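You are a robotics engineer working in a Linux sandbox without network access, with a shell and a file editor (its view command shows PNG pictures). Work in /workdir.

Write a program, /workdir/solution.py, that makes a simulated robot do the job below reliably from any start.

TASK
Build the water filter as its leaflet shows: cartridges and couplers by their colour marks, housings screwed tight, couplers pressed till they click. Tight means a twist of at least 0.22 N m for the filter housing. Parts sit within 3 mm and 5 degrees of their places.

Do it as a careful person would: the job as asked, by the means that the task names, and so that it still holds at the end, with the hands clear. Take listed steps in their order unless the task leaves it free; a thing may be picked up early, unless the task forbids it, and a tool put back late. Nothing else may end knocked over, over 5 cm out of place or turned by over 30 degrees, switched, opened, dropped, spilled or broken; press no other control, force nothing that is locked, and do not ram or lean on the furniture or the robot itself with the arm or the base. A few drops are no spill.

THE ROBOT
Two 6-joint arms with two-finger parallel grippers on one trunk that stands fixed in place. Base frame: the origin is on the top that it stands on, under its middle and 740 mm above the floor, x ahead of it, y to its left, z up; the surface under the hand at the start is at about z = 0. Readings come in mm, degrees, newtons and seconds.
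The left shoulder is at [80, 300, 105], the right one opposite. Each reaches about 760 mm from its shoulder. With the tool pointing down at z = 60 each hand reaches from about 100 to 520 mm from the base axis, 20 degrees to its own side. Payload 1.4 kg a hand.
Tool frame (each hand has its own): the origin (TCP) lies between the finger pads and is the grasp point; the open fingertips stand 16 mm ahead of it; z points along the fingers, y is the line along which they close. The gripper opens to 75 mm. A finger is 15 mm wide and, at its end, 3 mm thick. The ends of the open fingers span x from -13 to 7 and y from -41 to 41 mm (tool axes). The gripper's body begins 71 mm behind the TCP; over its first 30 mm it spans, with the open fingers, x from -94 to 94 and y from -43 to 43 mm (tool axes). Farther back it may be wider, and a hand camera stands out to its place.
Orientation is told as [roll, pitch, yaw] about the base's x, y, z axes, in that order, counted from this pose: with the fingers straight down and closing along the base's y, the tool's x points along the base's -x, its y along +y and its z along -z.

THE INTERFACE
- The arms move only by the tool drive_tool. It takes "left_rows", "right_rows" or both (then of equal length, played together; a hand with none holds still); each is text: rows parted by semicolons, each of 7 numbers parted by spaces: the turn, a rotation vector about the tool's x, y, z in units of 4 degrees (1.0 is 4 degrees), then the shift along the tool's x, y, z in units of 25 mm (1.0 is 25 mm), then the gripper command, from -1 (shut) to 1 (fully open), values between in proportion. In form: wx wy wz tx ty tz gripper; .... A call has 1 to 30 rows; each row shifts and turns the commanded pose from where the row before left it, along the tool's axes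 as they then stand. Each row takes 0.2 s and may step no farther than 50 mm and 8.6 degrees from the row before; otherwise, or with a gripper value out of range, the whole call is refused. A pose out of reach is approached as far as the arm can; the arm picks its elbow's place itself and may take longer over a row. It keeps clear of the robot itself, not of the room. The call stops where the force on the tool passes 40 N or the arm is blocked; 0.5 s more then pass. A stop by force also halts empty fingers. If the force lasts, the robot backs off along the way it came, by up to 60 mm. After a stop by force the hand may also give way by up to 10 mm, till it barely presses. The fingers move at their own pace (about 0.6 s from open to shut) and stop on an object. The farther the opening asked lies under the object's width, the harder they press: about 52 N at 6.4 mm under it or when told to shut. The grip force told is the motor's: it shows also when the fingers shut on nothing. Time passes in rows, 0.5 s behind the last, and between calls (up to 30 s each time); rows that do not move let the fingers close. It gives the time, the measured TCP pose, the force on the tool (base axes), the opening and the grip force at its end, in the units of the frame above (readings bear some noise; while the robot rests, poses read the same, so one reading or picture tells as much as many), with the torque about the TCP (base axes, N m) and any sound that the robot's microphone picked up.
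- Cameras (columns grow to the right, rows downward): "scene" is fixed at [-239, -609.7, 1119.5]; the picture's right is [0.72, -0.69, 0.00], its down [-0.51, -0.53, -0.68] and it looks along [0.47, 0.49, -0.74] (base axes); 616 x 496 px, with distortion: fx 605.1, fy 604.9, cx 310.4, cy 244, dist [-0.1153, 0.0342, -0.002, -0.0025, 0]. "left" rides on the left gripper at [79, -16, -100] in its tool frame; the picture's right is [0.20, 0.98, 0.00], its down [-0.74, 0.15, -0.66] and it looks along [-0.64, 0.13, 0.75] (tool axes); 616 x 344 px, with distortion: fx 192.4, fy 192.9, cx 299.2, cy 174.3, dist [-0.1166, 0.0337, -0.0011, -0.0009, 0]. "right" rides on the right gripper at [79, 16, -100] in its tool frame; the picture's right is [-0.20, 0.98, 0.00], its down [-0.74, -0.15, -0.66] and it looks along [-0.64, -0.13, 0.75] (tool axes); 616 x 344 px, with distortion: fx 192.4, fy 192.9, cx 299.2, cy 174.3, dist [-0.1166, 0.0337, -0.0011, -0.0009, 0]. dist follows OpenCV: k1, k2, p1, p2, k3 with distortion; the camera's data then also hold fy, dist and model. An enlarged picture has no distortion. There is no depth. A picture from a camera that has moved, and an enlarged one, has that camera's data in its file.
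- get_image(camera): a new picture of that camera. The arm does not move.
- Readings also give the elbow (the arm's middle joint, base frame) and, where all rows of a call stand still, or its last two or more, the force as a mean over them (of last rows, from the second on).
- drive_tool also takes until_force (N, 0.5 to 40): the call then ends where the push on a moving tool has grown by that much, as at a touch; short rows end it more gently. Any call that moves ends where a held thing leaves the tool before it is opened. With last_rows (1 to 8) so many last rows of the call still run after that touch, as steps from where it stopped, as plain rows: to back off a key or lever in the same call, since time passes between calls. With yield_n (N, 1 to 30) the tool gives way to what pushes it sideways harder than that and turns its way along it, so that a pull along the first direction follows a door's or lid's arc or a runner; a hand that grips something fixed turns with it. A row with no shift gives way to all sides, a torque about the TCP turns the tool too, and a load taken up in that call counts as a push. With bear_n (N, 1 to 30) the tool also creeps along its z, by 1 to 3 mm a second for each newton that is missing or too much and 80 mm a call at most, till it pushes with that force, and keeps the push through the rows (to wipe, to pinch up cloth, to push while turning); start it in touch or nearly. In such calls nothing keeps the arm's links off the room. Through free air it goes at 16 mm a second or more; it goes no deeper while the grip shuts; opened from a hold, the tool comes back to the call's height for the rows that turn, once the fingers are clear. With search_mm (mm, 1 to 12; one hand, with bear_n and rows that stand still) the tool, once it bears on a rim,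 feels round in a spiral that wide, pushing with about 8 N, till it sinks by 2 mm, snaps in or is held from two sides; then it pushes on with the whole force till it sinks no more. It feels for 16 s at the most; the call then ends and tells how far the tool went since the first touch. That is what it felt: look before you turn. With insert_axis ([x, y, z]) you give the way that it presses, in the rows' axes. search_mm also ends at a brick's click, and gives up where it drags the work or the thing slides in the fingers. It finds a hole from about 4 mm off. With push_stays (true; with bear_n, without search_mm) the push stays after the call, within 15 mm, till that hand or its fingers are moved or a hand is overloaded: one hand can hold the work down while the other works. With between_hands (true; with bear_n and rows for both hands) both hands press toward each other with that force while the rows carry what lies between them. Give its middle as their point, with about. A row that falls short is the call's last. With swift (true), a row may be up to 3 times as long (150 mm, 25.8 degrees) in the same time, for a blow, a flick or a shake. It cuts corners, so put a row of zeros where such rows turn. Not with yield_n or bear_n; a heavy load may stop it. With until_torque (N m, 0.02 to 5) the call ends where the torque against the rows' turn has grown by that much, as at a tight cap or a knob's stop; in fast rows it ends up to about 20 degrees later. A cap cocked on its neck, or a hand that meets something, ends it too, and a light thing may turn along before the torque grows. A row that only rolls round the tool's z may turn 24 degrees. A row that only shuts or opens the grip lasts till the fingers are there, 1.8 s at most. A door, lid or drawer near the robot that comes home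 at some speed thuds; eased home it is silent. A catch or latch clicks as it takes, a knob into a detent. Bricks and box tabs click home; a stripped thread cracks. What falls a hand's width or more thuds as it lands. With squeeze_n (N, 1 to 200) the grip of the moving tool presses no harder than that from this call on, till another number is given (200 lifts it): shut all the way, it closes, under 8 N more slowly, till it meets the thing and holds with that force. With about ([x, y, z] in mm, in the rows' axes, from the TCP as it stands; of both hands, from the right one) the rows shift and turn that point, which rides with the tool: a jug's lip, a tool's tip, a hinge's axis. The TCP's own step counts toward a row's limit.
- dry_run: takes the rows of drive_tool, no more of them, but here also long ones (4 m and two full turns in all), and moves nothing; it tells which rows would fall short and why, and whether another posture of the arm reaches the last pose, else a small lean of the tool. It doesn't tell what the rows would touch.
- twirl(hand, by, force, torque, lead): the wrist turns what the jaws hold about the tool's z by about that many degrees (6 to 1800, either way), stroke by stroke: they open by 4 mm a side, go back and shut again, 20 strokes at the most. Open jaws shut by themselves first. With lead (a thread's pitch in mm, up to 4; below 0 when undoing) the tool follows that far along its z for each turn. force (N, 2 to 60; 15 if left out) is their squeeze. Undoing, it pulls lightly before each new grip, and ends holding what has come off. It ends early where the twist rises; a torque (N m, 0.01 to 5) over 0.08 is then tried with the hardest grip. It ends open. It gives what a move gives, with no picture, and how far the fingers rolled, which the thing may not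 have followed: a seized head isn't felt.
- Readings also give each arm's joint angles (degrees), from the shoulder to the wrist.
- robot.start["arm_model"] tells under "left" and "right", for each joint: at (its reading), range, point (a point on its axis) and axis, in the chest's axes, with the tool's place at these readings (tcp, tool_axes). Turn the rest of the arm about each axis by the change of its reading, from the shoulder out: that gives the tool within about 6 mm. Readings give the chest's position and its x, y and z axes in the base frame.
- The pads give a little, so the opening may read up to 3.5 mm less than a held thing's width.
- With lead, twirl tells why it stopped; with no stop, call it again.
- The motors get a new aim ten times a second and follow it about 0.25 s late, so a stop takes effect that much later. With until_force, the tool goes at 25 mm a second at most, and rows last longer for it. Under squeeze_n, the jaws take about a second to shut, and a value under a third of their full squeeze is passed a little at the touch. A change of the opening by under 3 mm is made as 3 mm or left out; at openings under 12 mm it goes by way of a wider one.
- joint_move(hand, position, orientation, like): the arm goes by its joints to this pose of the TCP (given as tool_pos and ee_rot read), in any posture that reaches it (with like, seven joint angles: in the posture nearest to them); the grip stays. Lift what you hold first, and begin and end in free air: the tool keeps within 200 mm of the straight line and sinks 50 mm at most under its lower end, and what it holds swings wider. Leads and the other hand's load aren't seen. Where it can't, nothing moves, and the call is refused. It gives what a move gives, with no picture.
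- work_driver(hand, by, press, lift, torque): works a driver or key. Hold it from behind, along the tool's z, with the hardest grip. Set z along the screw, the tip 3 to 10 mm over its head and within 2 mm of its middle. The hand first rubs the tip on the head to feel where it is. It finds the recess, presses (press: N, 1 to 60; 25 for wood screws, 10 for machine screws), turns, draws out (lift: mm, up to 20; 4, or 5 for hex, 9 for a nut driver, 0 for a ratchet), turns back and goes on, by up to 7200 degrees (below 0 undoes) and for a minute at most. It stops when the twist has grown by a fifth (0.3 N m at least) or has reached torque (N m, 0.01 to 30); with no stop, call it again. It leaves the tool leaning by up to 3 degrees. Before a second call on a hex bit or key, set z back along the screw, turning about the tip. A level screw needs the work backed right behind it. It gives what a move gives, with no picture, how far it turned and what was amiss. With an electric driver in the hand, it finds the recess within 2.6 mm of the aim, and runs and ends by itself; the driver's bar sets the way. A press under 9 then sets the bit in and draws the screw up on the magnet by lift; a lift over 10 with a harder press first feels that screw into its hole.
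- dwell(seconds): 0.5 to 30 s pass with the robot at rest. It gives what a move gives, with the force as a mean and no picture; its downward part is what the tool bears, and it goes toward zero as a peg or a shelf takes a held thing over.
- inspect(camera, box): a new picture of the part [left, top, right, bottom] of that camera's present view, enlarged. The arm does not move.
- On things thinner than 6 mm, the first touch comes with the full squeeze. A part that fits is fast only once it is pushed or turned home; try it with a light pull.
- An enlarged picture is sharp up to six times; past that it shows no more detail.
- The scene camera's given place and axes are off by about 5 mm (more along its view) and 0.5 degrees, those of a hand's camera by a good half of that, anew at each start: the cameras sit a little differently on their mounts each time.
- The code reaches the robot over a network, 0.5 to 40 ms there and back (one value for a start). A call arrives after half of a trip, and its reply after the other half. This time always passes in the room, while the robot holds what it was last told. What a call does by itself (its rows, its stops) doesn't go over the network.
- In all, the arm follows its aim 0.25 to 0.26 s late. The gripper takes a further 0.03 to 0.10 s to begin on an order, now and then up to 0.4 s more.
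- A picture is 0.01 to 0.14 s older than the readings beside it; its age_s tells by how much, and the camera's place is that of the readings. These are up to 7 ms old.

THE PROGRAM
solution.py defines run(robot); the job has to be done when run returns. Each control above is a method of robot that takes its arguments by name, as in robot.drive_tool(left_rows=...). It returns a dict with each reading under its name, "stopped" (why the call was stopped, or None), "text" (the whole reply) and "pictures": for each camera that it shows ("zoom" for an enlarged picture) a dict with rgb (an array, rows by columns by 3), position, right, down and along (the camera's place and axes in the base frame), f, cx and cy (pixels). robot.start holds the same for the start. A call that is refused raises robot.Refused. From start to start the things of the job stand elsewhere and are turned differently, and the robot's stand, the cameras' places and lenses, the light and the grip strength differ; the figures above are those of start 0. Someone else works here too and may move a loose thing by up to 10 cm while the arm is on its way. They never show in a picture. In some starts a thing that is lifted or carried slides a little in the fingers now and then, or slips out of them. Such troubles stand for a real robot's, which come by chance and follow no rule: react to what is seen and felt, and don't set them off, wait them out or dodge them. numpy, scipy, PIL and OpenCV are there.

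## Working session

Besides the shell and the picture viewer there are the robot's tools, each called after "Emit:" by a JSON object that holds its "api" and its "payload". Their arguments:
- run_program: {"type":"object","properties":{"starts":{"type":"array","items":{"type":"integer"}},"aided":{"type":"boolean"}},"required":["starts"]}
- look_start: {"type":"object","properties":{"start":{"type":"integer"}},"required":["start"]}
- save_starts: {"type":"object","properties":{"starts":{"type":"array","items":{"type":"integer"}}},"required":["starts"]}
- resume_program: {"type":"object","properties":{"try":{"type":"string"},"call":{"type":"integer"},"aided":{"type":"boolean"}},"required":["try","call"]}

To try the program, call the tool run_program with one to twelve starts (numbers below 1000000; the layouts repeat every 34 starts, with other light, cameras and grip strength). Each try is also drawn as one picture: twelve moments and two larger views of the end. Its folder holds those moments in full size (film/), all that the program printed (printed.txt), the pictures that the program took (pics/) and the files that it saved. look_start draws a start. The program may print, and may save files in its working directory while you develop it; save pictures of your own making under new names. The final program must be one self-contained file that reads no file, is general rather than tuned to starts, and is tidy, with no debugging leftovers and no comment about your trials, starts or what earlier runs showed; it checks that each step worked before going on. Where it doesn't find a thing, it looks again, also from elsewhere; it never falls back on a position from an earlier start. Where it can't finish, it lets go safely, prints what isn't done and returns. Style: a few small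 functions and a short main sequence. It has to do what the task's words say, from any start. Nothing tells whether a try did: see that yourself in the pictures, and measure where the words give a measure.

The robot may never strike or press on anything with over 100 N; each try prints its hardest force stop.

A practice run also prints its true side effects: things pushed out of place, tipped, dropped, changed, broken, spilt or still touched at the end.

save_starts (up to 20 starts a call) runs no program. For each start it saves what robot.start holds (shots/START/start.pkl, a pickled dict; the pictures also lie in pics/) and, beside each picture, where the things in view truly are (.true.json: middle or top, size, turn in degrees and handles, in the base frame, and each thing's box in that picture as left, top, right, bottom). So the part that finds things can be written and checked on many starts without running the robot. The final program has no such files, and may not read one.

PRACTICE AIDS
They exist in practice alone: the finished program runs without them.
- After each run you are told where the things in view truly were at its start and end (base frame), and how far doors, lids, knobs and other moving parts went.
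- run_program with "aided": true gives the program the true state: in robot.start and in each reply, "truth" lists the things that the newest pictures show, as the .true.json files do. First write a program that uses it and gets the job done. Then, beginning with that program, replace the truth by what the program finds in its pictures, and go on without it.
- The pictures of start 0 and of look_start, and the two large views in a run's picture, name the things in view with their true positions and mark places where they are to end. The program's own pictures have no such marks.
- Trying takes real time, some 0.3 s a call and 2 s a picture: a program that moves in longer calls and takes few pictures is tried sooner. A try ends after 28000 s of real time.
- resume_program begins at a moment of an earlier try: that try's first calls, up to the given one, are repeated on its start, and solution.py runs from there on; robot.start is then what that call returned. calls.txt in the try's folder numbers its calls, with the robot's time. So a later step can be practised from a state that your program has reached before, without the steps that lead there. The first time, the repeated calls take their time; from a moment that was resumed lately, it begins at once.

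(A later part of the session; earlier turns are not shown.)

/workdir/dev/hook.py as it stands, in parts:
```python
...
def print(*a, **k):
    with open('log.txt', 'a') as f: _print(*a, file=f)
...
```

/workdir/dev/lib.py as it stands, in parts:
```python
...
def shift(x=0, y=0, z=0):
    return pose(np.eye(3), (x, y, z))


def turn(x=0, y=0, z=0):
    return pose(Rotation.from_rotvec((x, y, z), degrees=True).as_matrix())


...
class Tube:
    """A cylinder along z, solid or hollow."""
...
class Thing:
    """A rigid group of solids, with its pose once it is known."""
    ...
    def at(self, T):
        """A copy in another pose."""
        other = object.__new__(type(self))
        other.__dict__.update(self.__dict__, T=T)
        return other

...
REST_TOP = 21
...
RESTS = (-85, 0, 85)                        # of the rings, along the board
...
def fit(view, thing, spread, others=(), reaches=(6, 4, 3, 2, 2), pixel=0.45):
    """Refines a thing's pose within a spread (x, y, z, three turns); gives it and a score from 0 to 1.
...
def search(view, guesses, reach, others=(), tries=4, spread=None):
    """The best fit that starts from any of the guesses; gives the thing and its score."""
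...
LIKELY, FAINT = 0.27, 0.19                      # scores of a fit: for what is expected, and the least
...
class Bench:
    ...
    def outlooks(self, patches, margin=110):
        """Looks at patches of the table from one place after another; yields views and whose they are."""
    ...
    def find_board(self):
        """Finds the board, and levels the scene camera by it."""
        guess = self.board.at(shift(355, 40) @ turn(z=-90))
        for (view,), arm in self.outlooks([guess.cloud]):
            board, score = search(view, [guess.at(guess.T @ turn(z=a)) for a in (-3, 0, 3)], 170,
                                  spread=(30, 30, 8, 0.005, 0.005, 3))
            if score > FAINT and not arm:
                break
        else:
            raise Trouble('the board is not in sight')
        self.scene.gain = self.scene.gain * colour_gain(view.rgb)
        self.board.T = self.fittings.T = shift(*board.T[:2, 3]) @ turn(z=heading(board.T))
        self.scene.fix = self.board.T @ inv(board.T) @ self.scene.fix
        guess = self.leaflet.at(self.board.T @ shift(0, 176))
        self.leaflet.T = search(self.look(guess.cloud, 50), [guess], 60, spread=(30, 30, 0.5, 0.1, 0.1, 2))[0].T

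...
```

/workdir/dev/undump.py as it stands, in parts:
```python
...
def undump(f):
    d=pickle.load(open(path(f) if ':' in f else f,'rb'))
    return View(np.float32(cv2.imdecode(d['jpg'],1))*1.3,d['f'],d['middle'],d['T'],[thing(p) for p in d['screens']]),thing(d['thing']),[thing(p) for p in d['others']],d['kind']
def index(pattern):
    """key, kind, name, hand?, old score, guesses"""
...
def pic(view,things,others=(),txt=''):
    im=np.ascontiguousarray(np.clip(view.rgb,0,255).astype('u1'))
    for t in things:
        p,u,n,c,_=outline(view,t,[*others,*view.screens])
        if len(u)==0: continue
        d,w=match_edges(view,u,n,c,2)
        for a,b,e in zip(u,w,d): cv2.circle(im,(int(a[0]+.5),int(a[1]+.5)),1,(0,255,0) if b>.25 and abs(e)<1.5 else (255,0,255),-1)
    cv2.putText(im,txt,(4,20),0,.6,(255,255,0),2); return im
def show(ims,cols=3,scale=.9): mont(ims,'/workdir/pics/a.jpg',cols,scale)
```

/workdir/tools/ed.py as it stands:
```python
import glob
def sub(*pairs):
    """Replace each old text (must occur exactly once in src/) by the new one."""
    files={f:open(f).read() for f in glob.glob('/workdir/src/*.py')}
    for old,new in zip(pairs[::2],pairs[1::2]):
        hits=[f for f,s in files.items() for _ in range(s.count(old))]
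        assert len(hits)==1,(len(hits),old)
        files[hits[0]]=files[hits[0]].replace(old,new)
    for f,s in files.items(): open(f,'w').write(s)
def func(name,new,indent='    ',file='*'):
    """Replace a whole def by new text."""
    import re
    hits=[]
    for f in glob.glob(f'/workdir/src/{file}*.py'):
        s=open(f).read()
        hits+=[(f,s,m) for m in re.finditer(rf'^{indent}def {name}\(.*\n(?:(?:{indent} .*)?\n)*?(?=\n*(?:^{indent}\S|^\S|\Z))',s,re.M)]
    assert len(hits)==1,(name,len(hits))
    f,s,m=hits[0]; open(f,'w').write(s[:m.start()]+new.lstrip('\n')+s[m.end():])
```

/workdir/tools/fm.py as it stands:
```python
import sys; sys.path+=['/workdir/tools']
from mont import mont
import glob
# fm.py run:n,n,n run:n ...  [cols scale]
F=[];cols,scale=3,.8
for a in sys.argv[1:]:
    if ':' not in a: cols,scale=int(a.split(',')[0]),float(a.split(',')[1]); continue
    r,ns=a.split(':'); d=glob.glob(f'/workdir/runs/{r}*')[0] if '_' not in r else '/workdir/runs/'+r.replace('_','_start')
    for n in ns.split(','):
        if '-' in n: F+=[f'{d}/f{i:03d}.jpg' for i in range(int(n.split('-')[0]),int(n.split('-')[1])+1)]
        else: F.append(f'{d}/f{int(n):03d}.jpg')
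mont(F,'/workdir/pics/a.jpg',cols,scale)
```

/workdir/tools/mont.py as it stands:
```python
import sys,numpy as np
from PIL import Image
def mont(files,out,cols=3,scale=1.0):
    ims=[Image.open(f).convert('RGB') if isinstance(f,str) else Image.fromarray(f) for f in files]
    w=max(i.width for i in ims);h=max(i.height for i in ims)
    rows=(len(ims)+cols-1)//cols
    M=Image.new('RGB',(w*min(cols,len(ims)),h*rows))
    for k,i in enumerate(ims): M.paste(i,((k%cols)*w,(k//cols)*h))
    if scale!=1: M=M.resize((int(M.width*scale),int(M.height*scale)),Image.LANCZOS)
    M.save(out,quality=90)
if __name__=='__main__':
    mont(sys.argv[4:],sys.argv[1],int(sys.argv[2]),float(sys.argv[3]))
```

```bash
cd /workdir/dev && cat > b1.py <<'E'
from state import *
ims=[]
for key in ('049_8:1','049_19:1','049_4:1'):
    view,guess,others,_=undump(key)
    guess=guess.at(shift(365,40)@turn(z=-90))
    spread=(30,30,8,.005,.005,3)
    b2,s1=search(view,[guess.at(guess.T@shift(x)@turn(z=a)) for x in range(-180,181,20) for a in (-2,0,2)],45,tries=8,spread=spread)
    row=Thing('rings',[Tube(REST_TOP,REST_TOP+2.8,28.5,'black',25,x,-105) for x in RESTS],b2.T)
    ims.append(pic(view,[b2,row],(),f'{key} {s1:.2f}'))
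show(ims,3,1.05)
E
python3 b1.py
```

```text
(no output)
```

View /workdir/pics/a.jpg

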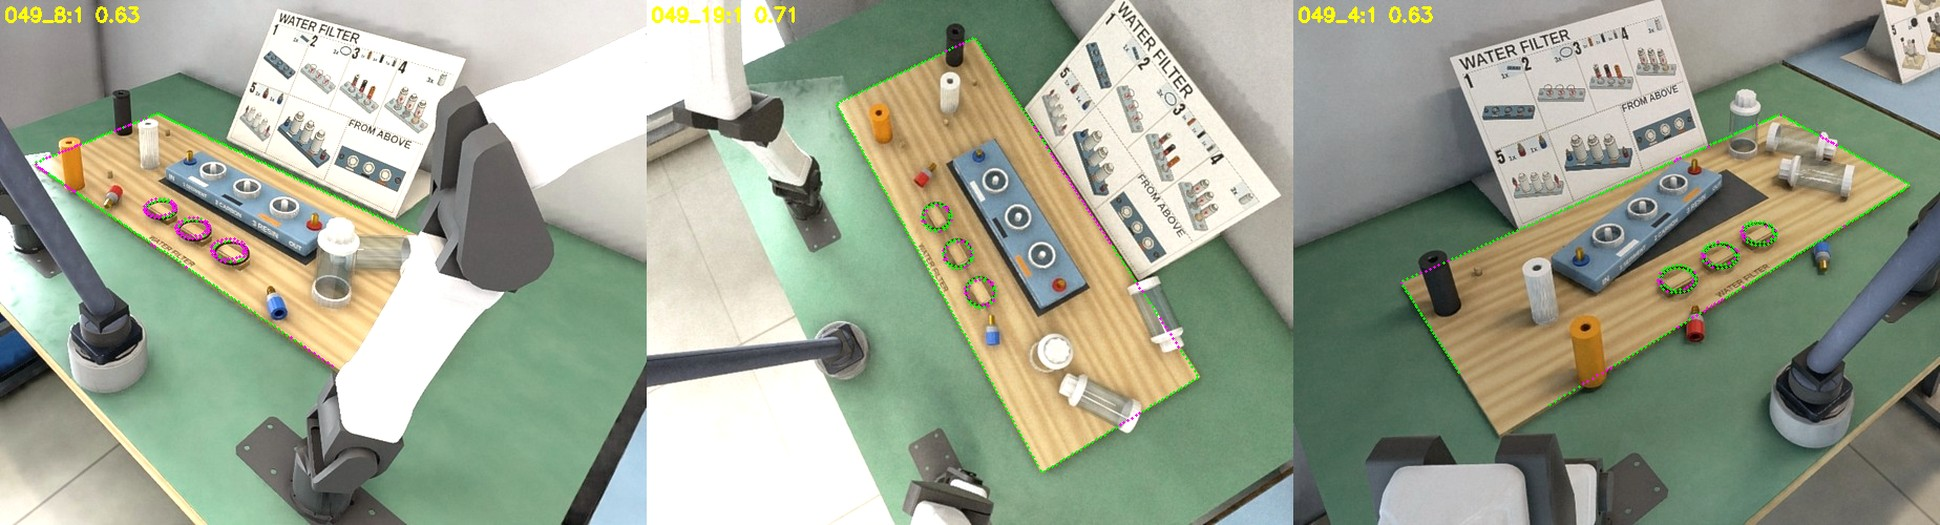

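```bash
cd /workdir && python3 - <<'E'
import sys; sys.path+=['tools']
from ed import *
sub("""        guess = self.board.at(shift(355, 40) @ turn(z=-90))
        for (view,), arm in self.outlooks([guess.cloud]):
            board, score = search(view, [guess.at(guess.T @ turn(z=a)) for a in (-3, 0, 3)], 170,
                                  spread=(30, 30, 8, 0.005, 0.005, 3))
            if score > FAINT and not arm:
""","""        guess = self.board.at(shift(365, 40) @ turn(z=-90))
        guesses = [guess.at(guess.T @ shift(x) @ turn(z=a)) for x in range(-220, 221, 20) for a in (-2, 0, 2)]
        for (view,), arm in self.outlooks([guess.cloud]):
            board, score = search(view, guesses, 55, tries=8, spread=(30, 30, 8, 0.005, 0.005, 3))
            if score > LIKELY and not arm:
""")
E
grep -n "screw" runs/049_start11/log.txt runs/049_start22/log.txt | cut -c1-160 | head -40
```

```text
runs/049_start11/log.txt:272:[940s cpu89] screw 
runs/049_start11/log.txt:274:    screw turned 0
runs/049_start11/log.txt:275:[946s] TROUBLE in screw: Trouble the white housing is no longer in its place < approach < screw < screw
runs/049_start11/log.txt:287:[964s cpu92] screw 
runs/049_start11/log.txt:292:   relax screw t=1003.3 p [468.   65.2 175.5] F [-11.0, 1.3, 0.2] M [0.04, 0.04, 0.14] open 37.0 24.4 lead [-0.38  1.3  -0.97  1.04
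runs/049_start11/log.txt:294:   relax screw t=1017.6 p [467.7  65.3 175. ] F [-10.0, 0.4, -3.3] M [0.12, 0.09, 0.11] open 37.0 22.6 lead [-0.33  1.77 -1.79  1.9
runs/049_start11/log.txt:296:   relax screw t=1031.4 p [467.7  65.5 175.5] F [-9.4, 1.1, 0.2] M [0.24, 0.2, 0.15] open 37.0 23.6 lead [-0.37  1.77 -1.46  1.69 -
runs/049_start11/log.txt:298:   relax screw t=1044.6 p [467.7  66.  173.5] F [-10.6, 1.1, -0.9] M [0.19, 0.05, 0.13] open 37.0 24.6 lead [-0.39  1.42 -1.    1.0
runs/049_start11/log.txt:300:   relax screw t=1059.1 p [467.4  66.6 166.2] F [-11.1, 0.6, -0.1] M [0.16, -0.18, 0.12] open 55.4 22.3 lead [-0.73  1.45 -2.03  1.
runs/049_start11/log.txt:302:   relax screw t=1078.5 p [467.7  67.4 164.9] F [-12.1, 1.6, 0.4] M [0.15, -0.52, 0.17] open 55.6 22.2 lead [-0.74  1.22 -1.63  0.9
runs/049_start11/log.txt:304:   relax screw t=1094.4 p [467.5  67.7 165.5] F [-11.9, 0.3, -0.4] M [0.19, -0.18, 0.16] open 55.6 21.8 lead [-0.7   1.38 -1.74  0.
runs/049_start11/log.txt:306:   relax screw t=1114.5 p [467.4  68.4 166. ] F [-11.3, 1.2, 0.1] M [0.2, -0.24, 0.11] open 55.4 22.3 lead [-0.57  1.4  -1.52  0.62
runs/049_start11/log.txt:308:   relax screw t=1134.2 p [467.6  69.  165.4] F [-10.6, 1.0, -0.3] M [0.15, -0.18, 0.14] open 55.6 26.7 lead [-0.45  1.53 -1.6   0.
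runs/049_start11/log.txt:310:   relax screw t=1154.2 p [467.9  69.1 164.9] F [-11.1, 1.6, -0.7] M [0.13, -0.24, 0.14] open 55.6 22.2 lead [-0.32  1.08 -1.02 -0.
runs/049_start11/log.txt:312:   relax screw t=1170.4 p [467.9  69.1 164.9] F [-11.1, 1.5, 0.5] M [0.17, -0.15, 0.16] open 55.6 21.9 lead [-0.48  1.6  -1.79  0.9
runs/049_start11/log.txt:314:   relax screw t=1184.6 p [468.1  68.3 165.4] F [-8.7, 0.3, 0.1] M [0.12, -0.19, 0.13] open 55.6 22.2 lead [-0.51  1.36 -1.35  0.5 
runs/049_start11/log.txt:316:   relax screw t=1201.3 p [468.1  68.5 166.4] F [-11.5, 2.8, 0.3] M [0.11, -0.17, 0.14] open 55.4 21.7 lead [-0.35  1.44 -1.35  0.6
runs/049_start11/log.txt:318:    screw turned 1158
runs/049_start11/log.txt:319:[1210s] TROUBLE in screw: Trouble the housing does not get tight < screw < screw
runs/049_start11/log.txt:331:[1232s cpu95] screw 
runs/049_start11/log.txt:333:    screw turned 1158
runs/049_start11/log.txt:334:[1254s] TROUBLE in screw: Trouble the white housing is no longer in its place < approach < screw < screw
runs/049_start11/log.txt:346:[1273s cpu98] screw 
runs/049_start11/log.txt:348:    screw turned 1158
runs/049_start11/log.txt:349:[1294s] TROUBLE in screw: Trouble the white housing is no longer in its place < approach < screw < screw
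runs/049_start11/log.txt:361:[1313s cpu101] screw 
runs/049_start11/log.txt:363:    screw turned 1158
runs/049_start11/log.txt:364:[1334s] TROUBLE in screw: Trouble the white housing is no longer in its place < approach < screw < screw
runs/049_start11/log.txt:376:[1352s cpu103] screw 
runs/049_start11/log.txt:378:    screw turned 1158
runs/049_start11/log.txt:379:[1373s] TROUBLE in screw: Trouble the white housing is no longer in its place < approach < screw < screw
runs/049_start11/log.txt:391:[1392s cpu106] screw 
runs/049_start11/log.txt:393:    screw turned 1158
runs/049_start11/log.txt:394:[1413s] TROUBLE in screw: Trouble the white housing is no longer in its place < approach < screw < screw
runs/049_start11/log.txt:406:[1431s cpu109] screw 
runs/049_start11/log.txt:408:    screw turned 1158
runs/049_start11/log.txt:409:[1452s] TROUBLE in screw: Trouble the white housing is no longer in its place < approach < screw < screw
runs/049_start22/log.txt:252:[922s cpu84] screw 
runs/049_start22/log.txt:257:   relax screw t=949.3 p [393.2   9.1 175.2] F [-2.2, -7.3, -0.1] M [-0.43, -0.02, 0.16] open 37.1 22.6 lead [ 0.36  1.25 -1.38  2.
runs/049_start22/log.txt:259:   relax screw t=963.2 p [392.3   9.3 174.5] F [-2.1, -7.6, -0.3] M [-0.18, 0.11, 0.15] open 37.1 22.7 lead [ 0.37  1.24 -1.18  1.9
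```

```bash
cd /workdir && sed -n 268,334p runs/049_start11/log.txt | cut -c1-210; sed -n 250,300p runs/049_start22/log.txt | cut -c1-210
```

```text
   relax slip_on t=934.3 p [467.3  61.3 117.9] F [-1.4, -0.6, 9.7] M [0.4, 0.08, -0.05] open 55.4 29.9 lead [-0.48  1.84  1.79 -2.67 -0.92  1.17]
  f188 base s0.48 change [-0.1 -1.1 -0.4  0.3  0.2 -0.1]
  f189 white housing n2 s0.53 at [468.8  62.2 113.2] moved [-0.6  0.3 -0.2] lean 0.6
    sits white housing True
[940s cpu89] screw 
  f190 white housing n1 s0.18 at [466.4  70.  114.6] moved [-3.   8.1  1.2] lean 0.3
    screw turned 0
[946s] TROUBLE in screw: Trouble the white housing is no longer in its place < approach < screw < screw
[946s cpu89] free_hand left
   relax free_hand t=945.5 p [444.2  50.3 226.2] F [0.1, -0.2, 1.5] M [-0.12, 0.05, -0.1] open 56.1 0.1 lead [-0.53  1.3   0.3   1.29  1.04  0.83]
[964s cpu89] free_hand right
[964s cpu89] find_base 
  f191 base n34 s0.73 at [470.3  60.3  96.5] moved [54.8 10.   1.1] lean 1.6
  f192 base n1 s0.73 at [469.8  60.5  96.9] moved [-0.5  0.2  0.4] lean 1.7
[964s cpu91] install white housing x=0 setbacks=1 state s08 at 964.2
[964s cpu91] examine 
  f193 base s0.56 change [-0.1  0.3  0.3  0.3  1.7 -0. ]
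  f194 white housing n2 s0.63 at [469.8  59.2 112.4] moved [ 0.6 -1.  -1. ] lean 0.2
    sits white housing True
[964s cpu92] screw 
  f195 white housing n1 s0.43 at [469.8  60.3 114.5] moved [0.6 0.2 1.1] lean 0.3
     settle 21.9 0 miss [-0.4 -0.5 -2.7  0.2  0.5 -0.3]
  f196 white housing n1 s0.39 at [469.2  60.6 113.8] moved [-0.7  0.2 -0.7] lean 0.9
     settle 10.5 2 miss [ 0.4 -1.   0.3  0.2 -0.2 -0.1]
   relax screw t=1003.3 p [468.   65.2 175.5] F [-11.0, 1.3, 0.2] M [0.04, 0.04, 0.14] open 37.0 24.4 lead [-0.38  1.3  -0.97  1.04 -0.95 -1.67]
     settle 0.9 0 miss [-0.4 -0.6 -1.4  0.2 -0.2  0. ]
   relax screw t=1017.6 p [467.7  65.3 175. ] F [-10.0, 0.4, -3.3] M [0.12, 0.09, 0.11] open 37.0 22.6 lead [-0.33  1.77 -1.79  1.91 -0.86 -2.29]
     settle 1.6 0 miss [-0.8 -1.1  2.6 -0.3 -0.3  0.1]
   relax screw t=1031.4 p [467.7  65.5 175.5] F [-9.4, 1.1, 0.2] M [0.24, 0.2, 0.15] open 37.0 23.6 lead [-0.37  1.77 -1.46  1.69 -1.16 -2.87]
     settle 0.3 0 miss [-0.1  0.1 -0.6  0.2 -0.   0.3]
   relax screw t=1044.6 p [467.7  66.  173.5] F [-10.6, 1.1, -0.9] M [0.19, 0.05, 0.13] open 37.0 24.6 lead [-0.39  1.42 -1.    1.01 -1.32 -2.33]
     settle 2.1 1 miss [-0.6 -0.3 -4.1  0.4  0.4  0. ]
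   relax screw t=1059.1 p [467.4  66.6 166.2] F [-11.1, 0.6, -0.1] M [0.16, -0.18, 0.12] open 55.4 22.3 lead [-0.73  1.45 -2.03  1.49 -2.49 -1.69]
     settle 3.0 3 miss [-1.7 -0.4 -6.6  0.9  0.9 -0.2]
   relax screw t=1078.5 p [467.7  67.4 164.9] F [-12.1, 1.6, 0.4] M [0.15, -0.52, 0.17] open 55.6 22.2 lead [-0.74  1.22 -1.63  0.98 -2.79 -1.5 ]
     settle 2.2 1 miss [-0.9  0.3 -2.3  0.8  0.   0.7]
   relax screw t=1094.4 p [467.5  67.7 165.5] F [-11.9, 0.3, -0.4] M [0.19, -0.18, 0.16] open 55.6 21.8 lead [-0.7   1.38 -1.74  0.9  -2.74 -1.4 ]
     settle 2.3 3 miss [-2.1  0.1 -2.5  0.7  0.   0.4]
   relax screw t=1114.5 p [467.4  68.4 166. ] F [-11.3, 1.2, 0.1] M [0.2, -0.24, 0.11] open 55.4 22.3 lead [-0.57  1.4  -1.52  0.62 -2.58 -1.48]
     settle 3.2 3 miss [-1.9  1.5 -0.8  0.5 -0.2  0.2]
   relax screw t=1134.2 p [467.6  69.  165.4] F [-10.6, 1.0, -0.3] M [0.15, -0.18, 0.14] open 55.6 26.7 lead [-0.45  1.53 -1.6   0.68 -2.46 -1.61]
     settle 2.7 3 miss [-1.9  0.  -1.3  0.5 -0.1  1. ]
   relax screw t=1154.2 p [467.9  69.1 164.9] F [-11.1, 1.6, -0.7] M [0.13, -0.24, 0.14] open 55.6 22.2 lead [-0.32  1.08 -1.02 -0.01 -2.01 -0.69]
     settle 2.7 1 miss [-1.8  0.4 -1.5  0.5  0.1  0.7]
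   relax screw t=1170.4 p [467.9  69.1 164.9] F [-11.1, 1.5, 0.5] M [0.17, -0.15, 0.16] open 55.6 21.9 lead [-0.48  1.6  -1.79  0.96 -2.68 -1.95]
     settle 2.0 0 miss [-1.6  0.3 -2.7  1.4 -0.  -0.1]
   relax screw t=1184.6 p [468.1  68.3 165.4] F [-8.7, 0.3, 0.1] M [0.12, -0.19, 0.13] open 55.6 22.2 lead [-0.51  1.36 -1.35  0.5  -2.32 -0.78]
     settle 2.3 1 miss [-1.9 -0.3  0.5  0.5 -0.6  0.6]
   relax screw t=1201.3 p [468.1  68.5 166.4] F [-11.5, 2.8, 0.3] M [0.11, -0.17, 0.14] open 55.4 21.7 lead [-0.35  1.44 -1.35  0.61 -2.   -1.29]
     settle 2.3 1 miss [-1.9  0.2  0.3  0.4 -0.6  0.4]
    screw turned 1158
[1210s] TROUBLE in screw: Trouble the housing does not get tight < screw < screw
[1210s cpu93] free_hand left
   relax free_hand t=1210.3 p [462.1  60.1 166.8] F [1.7, -1.7, 3.1] M [-0.13, 0.11, -0.11] open 55.0 45.8 lead [ 0.08 -0.21 -0.28 -1.44  1.63  0.04]
[1232s cpu93] free_hand right
[1232s cpu93] find_base 
  f197 base n34 s0.72 at [471.9  59.8  95.1] moved [56.5  9.5 -0.3] lean 1.2
  f198 base n1 s0.70 at [471.5  60.   95.6] moved [-0.5  0.2  0.4] lean 1.3
[1232s cpu94] install white housing x=0 setbacks=2 state s09 at 1232.5
[1232s cpu94] examine 
  f199 base s0.57 change [-0.3  0.3  0.5  0.3  1.7  0.1]
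  f200 white housing n2 s0.64 at [470.6  59.5 111.2] moved [ 0.2 -0.6 -2.2] lean 0.2
    sits white housing True
[1232s cpu95] screw 
  f201 white housing n1 s0.18 at [466.7  68.4 114.2] moved [-3.7  8.3  0.8] lean 0.2
    screw turned 1158
[1254s] TROUBLE in screw: Trouble the white housing is no longer in its place < approach < screw < screw
  f177 white housing n2 s0.57 at [395.3   8.6 112.9] moved [ 0.1 -0.3 -0.5] lean 0.3
    sits white housing True
[922s cpu84] screw 
  f178 white housing n1 s0.52 at [395.6   9.  114.3] moved [0.4 0.1 0.9] lean 0.4
     settle 19.8 0 miss [ 2.5 -2.7 -1.1 -0.8 -0.4 -0.6]
  f179 white housing n1 s0.50 at [395.7   8.8 114.4] moved [ 0.1 -0.3  0.1] lean 0.8
     settle 12.7 2 miss [ 0.4 -1.   0.3  0.5 -0.4  0.8]
   relax screw t=949.3 p [393.2   9.1 175.2] F [-2.2, -7.3, -0.1] M [-0.43, -0.02, 0.16] open 37.1 22.6 lead [ 0.36  1.25 -1.38  2.49  1.05  3.53]
     settle 1.2 0 miss [ 1.2 -0.1 -0.1  0.2 -0.2  0.1]
   relax screw t=963.2 p [392.3   9.3 174.5] F [-2.1, -7.6, -0.3] M [-0.18, 0.11, 0.15] open 37.1 22.7 lead [ 0.37  1.24 -1.18  1.99  1.29  2.74]
     settle 3.4 3 miss [ 0.1 -2.1 -3.2 -0.8  0.3 -0.5]
   relax screw t=980.9 p [389.    9.2 167.8] F [-4.0, -9.1, -5.2] M [0.18, 0.06, 0.16] open 55.4 22.6 lead [ 0.48  1.01 -1.81  1.11  2.53  1.77]
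     settle 3.5 3 miss [-1.2 -1.9 -3.9 -0.   1.1  0.5]
   relax screw t=1001.7 p [388.1   9.5 166.6] F [-4.3, -8.2, -0.5] M [0.21, 0.08, 0.15] open 55.4 25.5 lead [ 0.54  1.01 -2.1   0.77  2.98  1.27]
     settle 4.2 3 miss [-0.1 -3.3 -4.2 -0.4  1.1 -0. ]
   relax screw t=1021.1 p [387.3   9.3 165.4] F [-3.5, -10.4, 0.2] M [0.26, 0.07, 0.16] open 55.4 25.4 lead [ 0.53  1.23 -2.47  1.    3.22  1.57]
     settle 4.5 3 miss [-0.2 -3.3 -3.8 -0.8  0.5  0.8]
   relax screw t=1040.1 p [387.3   9.5 165.2] F [-4.3, -8.3, -0.6] M [0.1, 0.1, 0.18] open 55.4 25.3 lead [ 0.39  0.83 -1.74  0.22  2.74  2.11]
     settle 3.9 3 miss [-0.2 -3.  -3.1 -0.3  0.9  0.2]
   relax screw t=1058.9 p [387.7   9.5 165. ] F [-4.1, -10.0, 0.5] M [0.12, 0.07, 0.16] open 55.7 22.7 lead [ 0.58  1.07 -1.97  0.53  3.18  2.03]
     settle 3.4 3 miss [ 1.1 -3.5 -1.8  0.   0.6  0.6]
   relax screw t=1077.7 p [388.3   9.6 165.4] F [-3.1, -9.7, -0.5] M [0.08, 0.1, 0.15] open 55.7 23.2 lead [ 0.47  0.95 -1.69  0.45  2.73  2.26]
     settle 2.1 2 miss [ 0.6 -1.9 -0.6  0.2  0.3  0.5]
   relax screw t=1094.4 p [389.3   9.5 165.9] F [-3.0, -8.8, 0.0] M [-0.05, 0.05, 0.15] open 55.7 20.5 lead [ 0.39  1.04 -1.81  0.87  2.18  2.47]
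     settle 2.3 3 miss [ 0.7 -2.6 -1.2  0.2  0.7  0.5]
   relax screw t=1113.8 p [389.2   9.5 165.4] F [-3.4, -9.3, -0.5] M [0.01, 0.06, 0.19] open 55.7 20.2 lead [ 0.4   0.88 -1.6   0.46  2.09  1.58]
   ! right 1122.7 aim-q [ 0.01 -0.23 -0.33 -1.44 -0.98  0.25] F [0.1, 0.2, -1.5] stopped in row 7 (right hand): the held thing left the tool; the commanded pose is now the measured one
     settle 2.1 1 miss [ 0.2 -1.4 -0.5  0.5 -0.4  2.1]
   relax screw t=1129.2 p [389.    9.7 165.9] F [-2.4, -7.2, -5.2] M [-0.42, 0.05, 0.2] open 55.4 23.5 lead [ 0.09  1.11 -2.18  1.38  1.47  3.13]
     settle 2.0 1 miss [-0.1 -1.7 -1.7  0.1  0.6  0.5]
   relax screw t=1144.0 p [389.3   9.6 165.1] F [-2.5, -9.2, 0.4] M [0.01, 0.1, 0.22] open 55.7 25.2 lead [ 0.38  0.8  -1.55  0.41  2.03  1.46]
     settle 2.1 3 miss [ 2.1 -3.3 -1.5  0.1  0.3  0.3]
   relax screw t=1163.0 p [389.4   9.7 165. ] F [-2.5, -8.3, 0.8] M [-0.08, 0.05, 0.18] open 55.7 23.3 lead [ 0.47  0.95 -1.78  0.89  2.47  2.72]
     settle 1.5 0 miss [ 0.8 -1.2 -1.1  0.3 -0.   0.7]
    screw turned 1159
[1170s] TROUBLE in screw: Trouble the housing does not get tight < screw < screw
[1170s cpu85] free_hand left
[1170s cpu85] free_hand right
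   relax free_hand t=1169.9 p [394.8   2.6 166.7] F [-8.9, -3.0, -5.3] M [-0.04, 0.02, -0.17] open 56.3 3.3 lead [-0.22  0.96 -1.9   0.73 -2.16 -1.46]
[1191s cpu85] find_base 
  f180 base n34 s0.77 at [393.8  11.6  98.8] moved [ 5.5 22.1  3.4] lean 0.3
  f181 base n1 s0.76 at [393.2  12.   99.6] moved [-0.6  0.4  0.7] lean 0.3
[1191s cpu87] install white housing x=0 setbacks=1 state s08 at 1191.0
[1191s cpu87] examine 
  f182 base s0.68 change [-2.7  2.5  4.7 -0.1  0.3  0.1]
  f183 white housing n2 s0.68 at [396.    9.1 111.9] moved [ 0.5 -0.4 -1.5] lean 0.1
    sits white housing True
[1191s cpu88] screw 
  f184 white housing n1 s0.52 at [395.4  10.2 113.4] moved [-0.1  0.7 -0. ] lean 0.5
     settle 22.2 0 miss [ 3.1 -1.  -3.6 -0.4 -0.  -0.5]
  f185 white housing n1 s0.48 at [395.9   9.3 114.1] moved [ 0.6 -0.9  0.7] lean 1.0
```

```bash
cd /workdir && grep -hB1 -A0 "screw turned 0" runs/049_start*/log.txt | grep " f" | cut -c1-120; for s in 11 18 25; do grep -B1 "screw turned 0" runs/049_start$s/log.txt | grep -o "^  f[0-9]*" | tr -d ' f\n' ; echo; done; python3 tools/fm.py 049_11:190,195,196,201 2,1.0
```

```text
  f190 white housing n1 s0.18 at [466.4  70.  114.6] moved [-3.   8.1  1.2] lean 0.3
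  f193 white housing n1 s0.11 at [380.1 122.9 114.9] moved [-0.1 10.9  1.5] lean 0.1
  f198 white housing n1 s0.16 at [368.5 112.4 120.3] moved [-11.4  -1.    6.9] lean 0.2
  f203 white housing n1 s0.17 at [379.2 122.4 113.4] moved [-0.7  9.  -0. ] lean 0.2
  f287 white housing n1 s0.16 at [403.5  97.6 110.7] moved [ 6.5 18.9 -3.2] lean 0.5
190
193198203
287
```

View /workdir/pics/a.jpg

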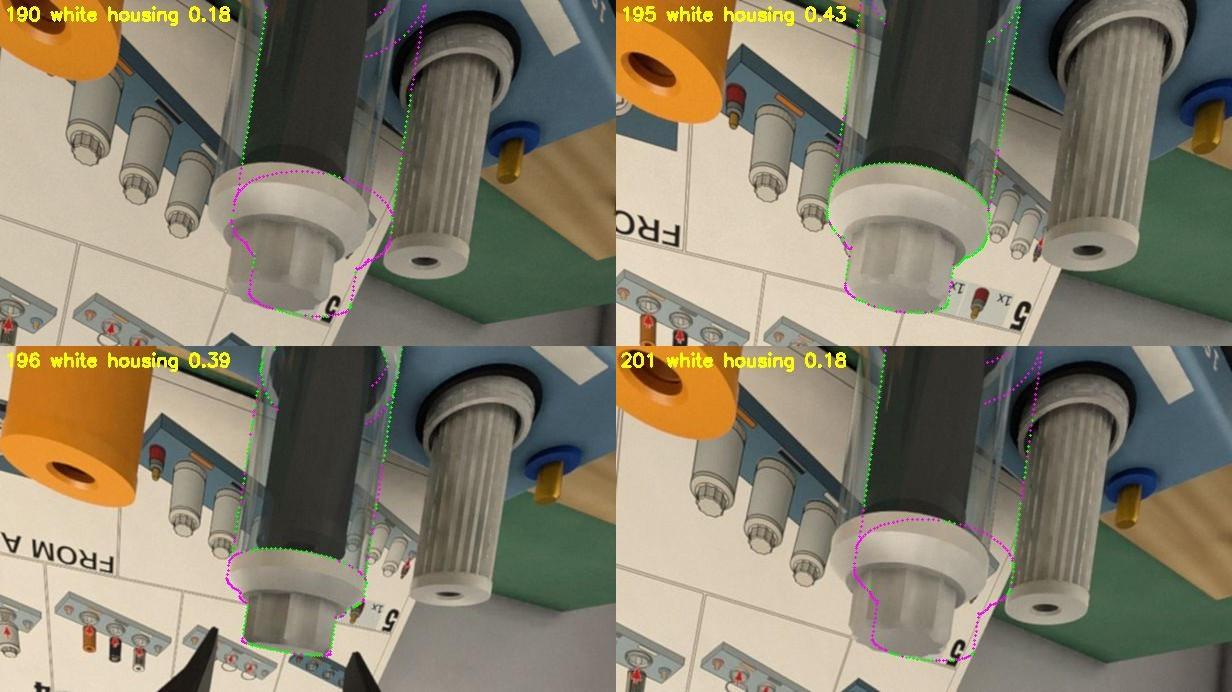

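```bash
cd /workdir/dev && cat > b2.py <<'E'
from state import *
import time
I=[r for r in index('049_start*') if r[1]=='search' and r[5]==1 and r[2] not in ('base','leaflet','board') and r[4]<.36]
print(len(I))
def search2(view,guess,reach,others,offs):
    pixel = np.clip(guess.size / 35, 0.9, 2.5); free=guess.spread
    fits=[search(view,[guess],reach,others)]
    for o in offs:
        g=guess.at(shift(*o)@guess.T)
        fits.append(fit(view, fit(view, g, free, others, (7, 5, 4, 3), pixel / 1.5)[0], free, others))
    return fits
for key,kind,name,hand,s,n in I:
    view,guess,others,_=undump(key)
    f=search2(view,guess,10 if hand else 15,others,[(0,0,0),(6,0,0),(-6,0,0),(0,6,0),(0,-6,0)])
    b=max(f,key=lambda x:x[1])
    print(key,name,'hand' if hand else 'scene','old %.2f'%s,np.array([x[1] for x in f]),(b[0].centre-guess.centre).round(1))
E
python3 b2.py
```

```text
142
049_11:14 blue coupler scene old 0.15 [0.14 0.15 0.14 0.15 0.02 0.14] [-0.2  0.   0.3]
049_11:18 red coupler scene old 0.24 [0.22 0.22 0.22 0.22 0.07 0.05] [ 0.8 -0.6  0.1]
049_11:21 white cartridge scene old 0.33 [0.33 0.32 0.29 0.32 0.33 0.33] [ 0.2 -0.4 -0.2]
049_11:23 white cartridge scene old 0.30 [0.3  0.32 0.32 0.32 0.32 0.3 ] [ 0.3  5.7 -0.3]
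049_11:28 white housing scene old 0.15 [0.15 0.22 0.22 0.2  0.19 0.21] [ 0.8 -1.6 -1.3]
049_11:30 white housing scene old 0.21 [0.26 0.27 0.27 0.27 0.27 0.27] [ 0.7 -0.2  0.6]
049_11:190 white housing hand old 0.18 [0.18 0.44 0.44 0.44 0.44 0.44] [ 0.6 -0.   0.3]
049_11:201 white housing hand old 0.18 [0.18 0.46 0.46 0.46 0.46 0.46] [ 0.6  0.5 -0.2]
049_11:206 white housing hand old 0.18 [0.19 0.46 0.45 0.45 0.45 0.45] [ 0.8  0.6 -0.6]
049_11:211 white housing hand old 0.18 [0.18 0.46 0.46 0.46 0.46 0.46] [ 0.7  0.5 -0.6]
049_11:216 white housing hand old 0.13 [0.13 0.43 0.42 0.43 0.43 0.42] [ 0.9  0.  -0.9]
049_11:221 white housing hand old 0.17 [0.17 0.43 0.43 0.43 0.42 0.43] [ 0.8  0.7 -0.5]
049_11:226 white housing hand old 0.18 [0.18 0.45 0.45 0.45 0.45 0.45] [ 0.9  0.3 -0.5]
049_14:9 black cartridge scene old 0.35 [0.36 0.36 0.36 0.36 0.36 0.36] [-0.4  0.2  0.1]
049_14:15 orange cartridge scene old 0.26 [0.24 0.24 0.23 0.24 0.24 0.24] [1.  0.8 0.5]
049_14:25 white housing scene old 0.22 [0.21 0.21 0.21 0.21 0.21 0.21] [-0.3  0.3  0.1]
049_14:61 white housing scene old 0.23 [0.22 0.22 0.22 0.22 0.22 0.22] [-0.4  0.3 -0.1]
049_14:63 white housing scene old 0.17 [0.19 0.2  0.05 0.21 0.18 0.24] [-0.6  0.3  0.5]
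049_14:83 white housing scene old 0.22 [0.22 0.22 0.22 0.22 0.22 0.22] [-0.9  0.7 -0.2]
049_14:85 white housing scene old 0.18 [0.19 0.21 0.13 0.2  0.21 0.2 ] [-0.   0.1 -0.1]
049_14:107 white housing scene old 0.23 [0.23 0.23 0.23 0.23 0.23 0.23] [-0.7  0.5 -0.1]
049_14:109 white housing scene old 0.16 [0.2  0.2  0.05 0.2  0.13 0.23] [ 0.3 -0.3  0.5]
049_14:128 white housing scene old 0.32 [0.31 0.31 0.21 0.33 0.21 0.31] [-1.4  1.7  2.2]
049_14:130 white housing scene old 0.23 [0.23 0.23 0.23 0.23 0.23 0.23] [-0.3  0.2  0.1]
049_14:132 white housing scene old 0.20 [0.2  0.2  0.11 0.21 0.11 0.2 ] [-6.2  3.9  0.1]
049_14:154 white housing scene old 0.22 [0.23 0.23 0.23 0.24 0.23 0.23] [-1.3  0.9 -0. ]
049_14:156 white housing scene old 0.17 [0.21 0.2  0.05 0.21 0.13 0.24] [-0. -0.  0.]
049_14:173 white housing scene old 0.35 [0.35 0.35 0.2  0.35 0.2  0.35] [-1.9  2.7  3.3]
049_14:175 white housing scene old 0.22 [0.22 0.22 0.22 0.22 0.22 0.22] [-0.4  0.3 -0. ]
049_14:177 white housing scene old 0.18 [0.19 0.19 0.19 0.17 0.19 0.17] [ 0.4  0.5 -0.7]
049_14:191 white housing scene old 0.35 [0.35 0.35 0.22 0.35 0.22 0.35] [-2.   3.1  3.5]
049_14:193 white housing scene old 0.22 [0.21 0.21 0.22 0.21 0.21 0.22] [-0.5  0.4  0. ]
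049_14:195 white housing scene old 0.22 [0.2  0.2  0.2  0.18 0.2  0.2 ] [-0.3  0.2  0.1]
049_14:197 white housing scene old 0.32 [0.29 0.29 0.19 0.33 0.19 0.31] [-1.4  1.1  1.9]
049_14:199 white housing hand old 0.29 [0.3  0.29 0.29 0.29 0.3  0.3 ] [0.8 2.8 1.3]
049_14:201 white housing hand old 0.27 [0.28 0.28 0.27 0.28 0.28 0.28] [-0.7  0.4 -0.2]
049_14:203 white housing hand old 0.28 [0.29 0.24 0.24 0.24 0.24 0.16] [-15.7  -0.1  -2. ]
049_14:205 white housing hand old 0.28 [0.27 0.27 0.27 0.27 0.27 0.27] [-0.3  2.2  1.4]
049_14:207 white housing hand old 0.31 [0.3  0.25 0.27 0.26 0.32 0.25] [-7.2 -4.   4.3]
049_14:210 white housing hand old 0.19 [0.26 0.28 0.14 0.07 0.27 0.27] [ 0.1 -5.5 -0.8]
049_14:234 white housing hand old 0.24 [0.25 0.12 0.18 0.11 0.13 0.11] [17.   1.3 -3.5]
049_14:256 white housing hand old 0.10 [0.08 0.13 0.09 0.13 0.09 0.09] [-5.5  1.2 -0.3]
049_14:263 white housing scene old 0.22 [0.23 0.23 0.23 0.23 0.23 0.23] [-0.5  0.4 -0.1]
049_14:265 white housing scene old 0.22 [0.2  0.2  0.18 0.19 0.2  0.2 ] [-0.4  0.3  0.1]
049_15:16 red coupler scene old 0.20 [0.2  0.2  0.19 0.19 0.19 0.06] [ 5.3 -5.   2.8]
049_15:26 white housing scene old 0.30 [0.34 0.34 0.34 0.34 0.34 0.34] [ -0.4 -11.5  -1.1]
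049_15:28 white housing scene old 0.19 [0.21 0.17 0.08 0.17 0.18 0.15] [-0.5  6.9  0.8]
049_18:15 red coupler scene old 0.22 [0.22 0.22 0.18 0.   0.   0.22] [-0.3 -0.9  0.1]
049_18:18 white cartridge scene old 0.25 [0.24 0.24 0.   0.24 0.24 0.09] [ 0.5 -0.4  0. ]
049_18:20 white cartridge scene old 0.00 [0 0 0 0 0 0] [15.9  6.9  9.2]
049_18:25 white housing scene old 0.31 [0.31 0.31 0.04 0.32 0.32 0.04] [-0.5 -1.6  0.7]
049_18:27 white housing scene old 0.00 [0 0 0 0 0 0] [-12.8  -6.8  -7.6]
049_18:78 white housing scene old 0.06 [0.08 0.14 0.13 0.12 0.15 0.12] [ 2.2  8.6 -0.8]
049_18:193 white housing hand old 0.11 [0.12 0.4  0.4  0.4  0.4  0.41] [-0.4  1.5  0.6]
049_18:198 white housing hand old 0.16 [0.17 0.39 0.38 0.38 0.17 0.39] [-0.6 -0.5  0.4]
049_18:203 white housing hand old 0.17 [0.17 0.38 0.38 0.38 0.18 0.38] [-0.6 -0.5  0.5]
049_19:25 white housing scene old 0.16 [0.28 0.27 0.28 0.1  0.27 0.26] [0.  8.  1.4]
049_19:27 white housing scene old 0.26 [0.27 0.25 0.07 0.26 0.24 0.26] [ 0.1 -0.9  0. ]
049_20:9 black cartridge scene old 0.25 [0.25 0.28 0.27 0.3  0.29 0.27] [-1.5  3.1  1.4]
049_20:11 black cartridge scene old 0.33 [0.33 0.33 0.33 0.33 0.24 0.33] [-4.4 -6.3  4.5]
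049_20:16 red coupler scene old 0.28 [0.28 0.28 0.28 0.28 0.   0.28] [-0.2 -0.4  0.1]
049_20:18 red coupler scene old 0.24 [0.25 0.25 0.07 0.09 0.06 0.25] [-0.3 -0.6  0.2]
049_20:28 white housing scene old 0.17 [0.14 0.31 0.06 0.31 0.3  0.05] [-0.3 -0.9 -1.9]
049_20:30 white housing scene old 0.12 [0.13 0.29 0.06 0.29 0.25 0.29] [ -9.7 -12.1   2.4]
049_22:24 white housing scene old 0.26 [0.25 0.26 0.12 0.26 0.14 0.25] [-5.5  3.1 -0.3]
049_22:26 white housing scene old 0.16 [0.17 0.18 0.16 0.21 0.16 0.2 ] [-6.9 -0.5  0.2]
049_24:16 red coupler scene old 0.28 [0.28 0.28 0.28 0.   0.   0.28] [-0.4 -1.2  0.2]
049_24:21 white cartridge scene old 0.28 [0.27 0.24 0.28 0.32 0.26 0.26] [-8.1 -5.   0.1]
049_24:26 white housing scene old 0.21 [0.21 0.22 0.06 0.22 0.23 0.22] [ 4.3  7.2 -1.5]
049_24:28 white housing scene old 0.22 [0.21 0.22 0.06 0.22 0.21 0.09] [-0.1 -0.5  0.5]
049_24:182 white housing scene old 0.12 [0.12 0.11 0.12 0.11 0.11 0.1 ] [ 3.5  6.  -0.4]
049_24:188 white housing scene old 0.27 [0.26 0.29 0.28 0.29 0.3  0.26] [ 4.   2.2 -3.7]
049_24:190 white housing scene old 0.25 [0.26 0.26 0.25 0.3  0.3  0.25] [-3.  -3.5  3.9]
049_24:199 white housing hand old 0.19 [0.2  0.17 0.17 0.14 0.13 0.17] [-1.4 -2.8  7. ]
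049_24:208 white housing scene old 0.27 [0.27 0.27 0.26 0.24 0.26 0.27] [ 3.7  3.1 -1.7]
049_24:210 white housing scene old 0.28 [0.29 0.29 0.29 0.34 0.34 0.33] [-6.2 -8.1  5.9]
049_25:5 black ring scene old 0.07 [0.07 0.03 0.04 0.03 0.04 0.04] [18.9  6.6  5.5]
049_25:7 black ring scene old 0.06 [0.06 0.04 0.02 0.03 0.04 0.04] [20.6  6.4  4.8]
049_25:9 black ring scene old 0.02 [0.02 0.03 0.02 0.03 0.02 0.04] [ 1.6 -8.1  0.3]
049_25:28 white housing scene old 0.31 [0.31 0.31 0.07 0.31 0.31 0.14] [ 0.6  0.9 -2.3]
049_25:30 white housing scene old 0.32 [0.24 0.28 0.28 0.29 0.25 0.29] [-2.4 -5.1  2.1]
049_25:81 white housing scene old 0.11 [0.12 0.13 0.14 0.12 0.12 0.14] [ 3.9 -3.  -0.4]
049_25:287 white housing hand old 0.16 [0.17 0.41 0.41 0.41 0.41 0.4 ] [ 0.2 -1.2  0.3]
049_4:5 black ring scene old 0.04 [0.03 0.05 0.04 0.05 0.05 0.03] [-7.3  1.6  0.3]
049_4:8 black ring scene old 0.09 [0.67 0.06 0.05 0.06 0.04 0.03] [ 3.1 32.4 -6.8]
049_4:13 black cartridge scene old 0.31 [0.31 0.31 0.31 0.31 0.32 0.31] [-2.5  5.2  0.8]
049_4:200 white housing scene old 0.20 [0.21 0.21 0.08 0.21 0.16 0.18] [-4.4 -1.4 -4.5]
049_4:207 white housing scene old 0.29 [0.28 0.28 0.27 0.35 0.27 0.28] [-9.4  8.4  2. ]
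049_4:209 white housing scene old 0.26 [0.25 0.29 0.25 0.28 0.28 0.29] [ 4.5 -0.1  0.1]
049_4:215 white housing hand old 0.28 [0.27 0.27 0.27 0.27 0.22 0.27] [-0.9 -1.1  0.5]
049_8:10 black cartridge scene old 0.32 [0.32 0.35 0.33 0.35 0.32 0.33] [ 1.6  5.4 -2. ]
049_8:12 black cartridge scene old 0.35 [0.35 0.31 0.29 0.33 0.01 0.29] [-15.4  -0.2  -8.9]
049_8:15 red coupler scene old 0.18 [0.18 0.18 0.18 0.18 0.06 0.18] [-1.5 -1.2  1.2]
049_8:23 white housing scene old 0.33 [0.33 0.3  0.05 0.3  0.3  0.05] [7.2 9.1 9. ]
049_8:25 white housing scene old 0.26 [0.26 0.26 0.   0.27 0.27 0.  ] [-5.6 -4.2 -0.1]
049_8:27 white housing scene old 0.16 [0.18 0.18 0.18 0.17 0.17 0.18] [-2.5 -4.1  1.8]
049_8:57 red coupler scene old 0.19 [0.19 0.19 0.19 0.19 0.08 0.05] [-1.6 -1.3  1.3]
049_8:59 white housing scene old 0.33 [0.33 0.31 0.05 0.27 0.31 0.05] [7.7 9.7 9.5]
049_8:61 white housing scene old 0.26 [0.26 0.26 0.   0.26 0.26 0.  ] [ -9.2  -1.9 -11.9]
049_8:63 white housing scene old 0.12 [0.12 0.2  0.2  0.21 0.2  0.2 ] [-0.3 -0.8  0.1]
049_8:65 white housing scene old 0.19 [0.19 0.21 0.2  0.19 0.19 0.21] [-0.2 -7.7  0. ]
049_8:74 red coupler scene old 0.19 [0.19 0.19 0.19 0.19 0.07 0.19] [-1.6 -1.3  1.3]
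049_8:76 white housing scene old 0.33 [0.33 0.31 0.05 0.27 0.31 0.05] [6.6 8.2 9.3]
049_8:78 white housing scene old 0.26 [0.26 0.27 0.   0.27 0.26 0.  ] [-7.5 -5.4 -0.2]
049_8:80 white housing scene old 0.22 [0.21 0.21 0.21 0.21 0.21 0.21] [-0.1 -0.1 -0.1]
049_8:82 white housing scene old 0.19 [0.19 0.21 0.21 0.2  0.2  0.21] [ 0.9 -6.3 -0.9]
049_8:93 red coupler scene old 0.19 [0.19 0.19 0.19 0.19 0.03 0.19] [-1.5 -1.2  1.2]
049_8:95 white housing scene old 0.32 [0.33 0.3  0.05 0.28 0.3  0.05] [7.6 9.6 9.1]
049_8:97 white housing scene old 0.27 [0.27 0.27 0.   0.26 0.27 0.  ] [-3.9 -2.9 -0.3]
049_8:99 white housing scene old 0.19 [0.19 0.21 0.21 0.2  0.2  0.21] [ 0.4 -6.9 -0.5]
049_8:111 red coupler scene old 0.19 [0.19 0.19 0.19 0.19 0.08 0.19] [-1.5 -1.2  1.2]
049_8:113 white housing scene old 0.33 [0.11 0.31 0.05 0.27 0.31 0.05] [ 3.3  3.9 -2.2]
049_8:115 white housing scene old 0.26 [0.26 0.26 0.   0.27 0.26 0.  ] [-7.9 -5.7 -0.2]
049_8:117 white housing scene old 0.14 [0.14 0.21 0.21 0.21 0.21 0.22] [-0.7 -1.1  0.4]
049_8:119 white housing scene old 0.20 [0.19 0.21 0.21 0.19 0.19 0.21] [ 0.3 -6.8 -0.4]
049_8:128 red coupler scene old 0.19 [0.19 0.19 0.19 0.19 0.16 0.09] [-1.7 -1.4  1.4]
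049_8:130 white housing scene old 0.11 [0.33 0.31 0.05 0.31 0.31 0.05] [7.6 9.5 9.4]
049_8:132 white housing scene old 0.26 [0.26 0.26 0.   0.27 0.26 0.  ] [-5.6 -4.1 -0.1]
049_8:134 white housing scene old 0.22 [0.2  0.22 0.21 0.22 0.21 0.22] [-0.6 -1.2  0.3]
049_8:136 white housing scene old 0.14 [0.15 0.15 0.15 0.14 0.12 0.15] [-0.5 -6.1  3.5]
049_8:145 red coupler scene old 0.19 [0.19 0.19 0.19 0.19 0.03 0.19] [-1.7 -1.4  1.4]
049_8:147 white housing scene old 0.33 [0.11 0.31 0.05 0.3  0.3  0.06] [ 2.2  2.5 -1.7]
049_8:149 white housing scene old 0.26 [0.26 0.26 0.   0.26 0.26 0.  ] [-1.3 -1.2 -0.1]
049_8:151 white housing scene old 0.14 [0.21 0.22 0.22 0.22 0.22 0.22] [-0.3 -0.9 -0. ]
049_8:153 white housing scene old 0.19 [0.19 0.21 0.21 0.2  0.2  0.21] [ 0.8 -6.6 -0.8]
049_8:162 red coupler scene old 0.19 [0.19 0.19 0.19 0.19 0.07 0.19] [-1.8 -1.4  1.5]
049_8:164 white housing scene old 0.33 [0.33 0.31 0.05 0.28 0.31 0.09] [ 7.7  9.7 10.1]
049_8:166 white housing scene old 0.23 [0.21 0.21 0.21 0.21 0.21 0.21] [-0.4 -0.9  0.1]
049_8:168 white housing scene old 0.26 [0.26 0.26 0.   0.27 0.26 0.  ] [-6.7 -4.9 -0.2]
049_8:170 white housing scene old 0.13 [0.15 0.16 0.15 0.12 0.11 0.14] [-2.5 -5.8  5.5]
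049_8:172 black ring hand old 0.09 [0.1  0.04 0.03 0.06 0.03 0.04] [ -9.2 -11.1   4.4]
049_8:180 red coupler scene old 0.19 [0.19 0.19 0.19 0.19 0.07 0.19] [-1.5 -1.3  1.2]
049_8:182 white housing scene old 0.11 [0.33 0.31 0.04 0.28 0.31 0.08] [7.4 9.3 9. ]
049_8:184 white housing scene old 0.26 [0.26 0.26 0.   0.27 0.26 0.  ] [-7.8 -5.6 -0.2]
049_8:186 white housing scene old 0.14 [0.15 0.15 0.15 0.1  0.1  0.15] [ 0.2 -4.5  3.2]
049_8:188 white housing scene old 0.19 [0.19 0.21 0.21 0.19 0.19 0.21] [ 0.4 -6.8 -0.5]
049_9:15 red coupler scene old 0.21 [0.18 0.17 0.05 0.06 0.14 0.17] [-1.7 -3.9  0.5]
049_9:17 red coupler scene old 0.21 [0.17 0.2  0.06 0.06 0.14 0.17] [-0.4 -0.6 -0.2]
049_9:26 white housing scene old 0.32 [0.3  0.3  0.14 0.31 0.3  0.31] [-3.9 -6.3 -0.7]
049_9:28 white housing scene old 0.30 [0.3  0.29 0.29 0.28 0.3  0.27] [0.9 1.3 1. ]
049_9:63 white housing scene old 0.16 [0.16 0.15 0.15 0.14 0.11 0.14] [25.7  4.   7.1]
049_9:188 white housing hand old 0.29 [0.29 0.29 0.29 0.26 0.29 0.29] [-1.   0.4  1.5]
```

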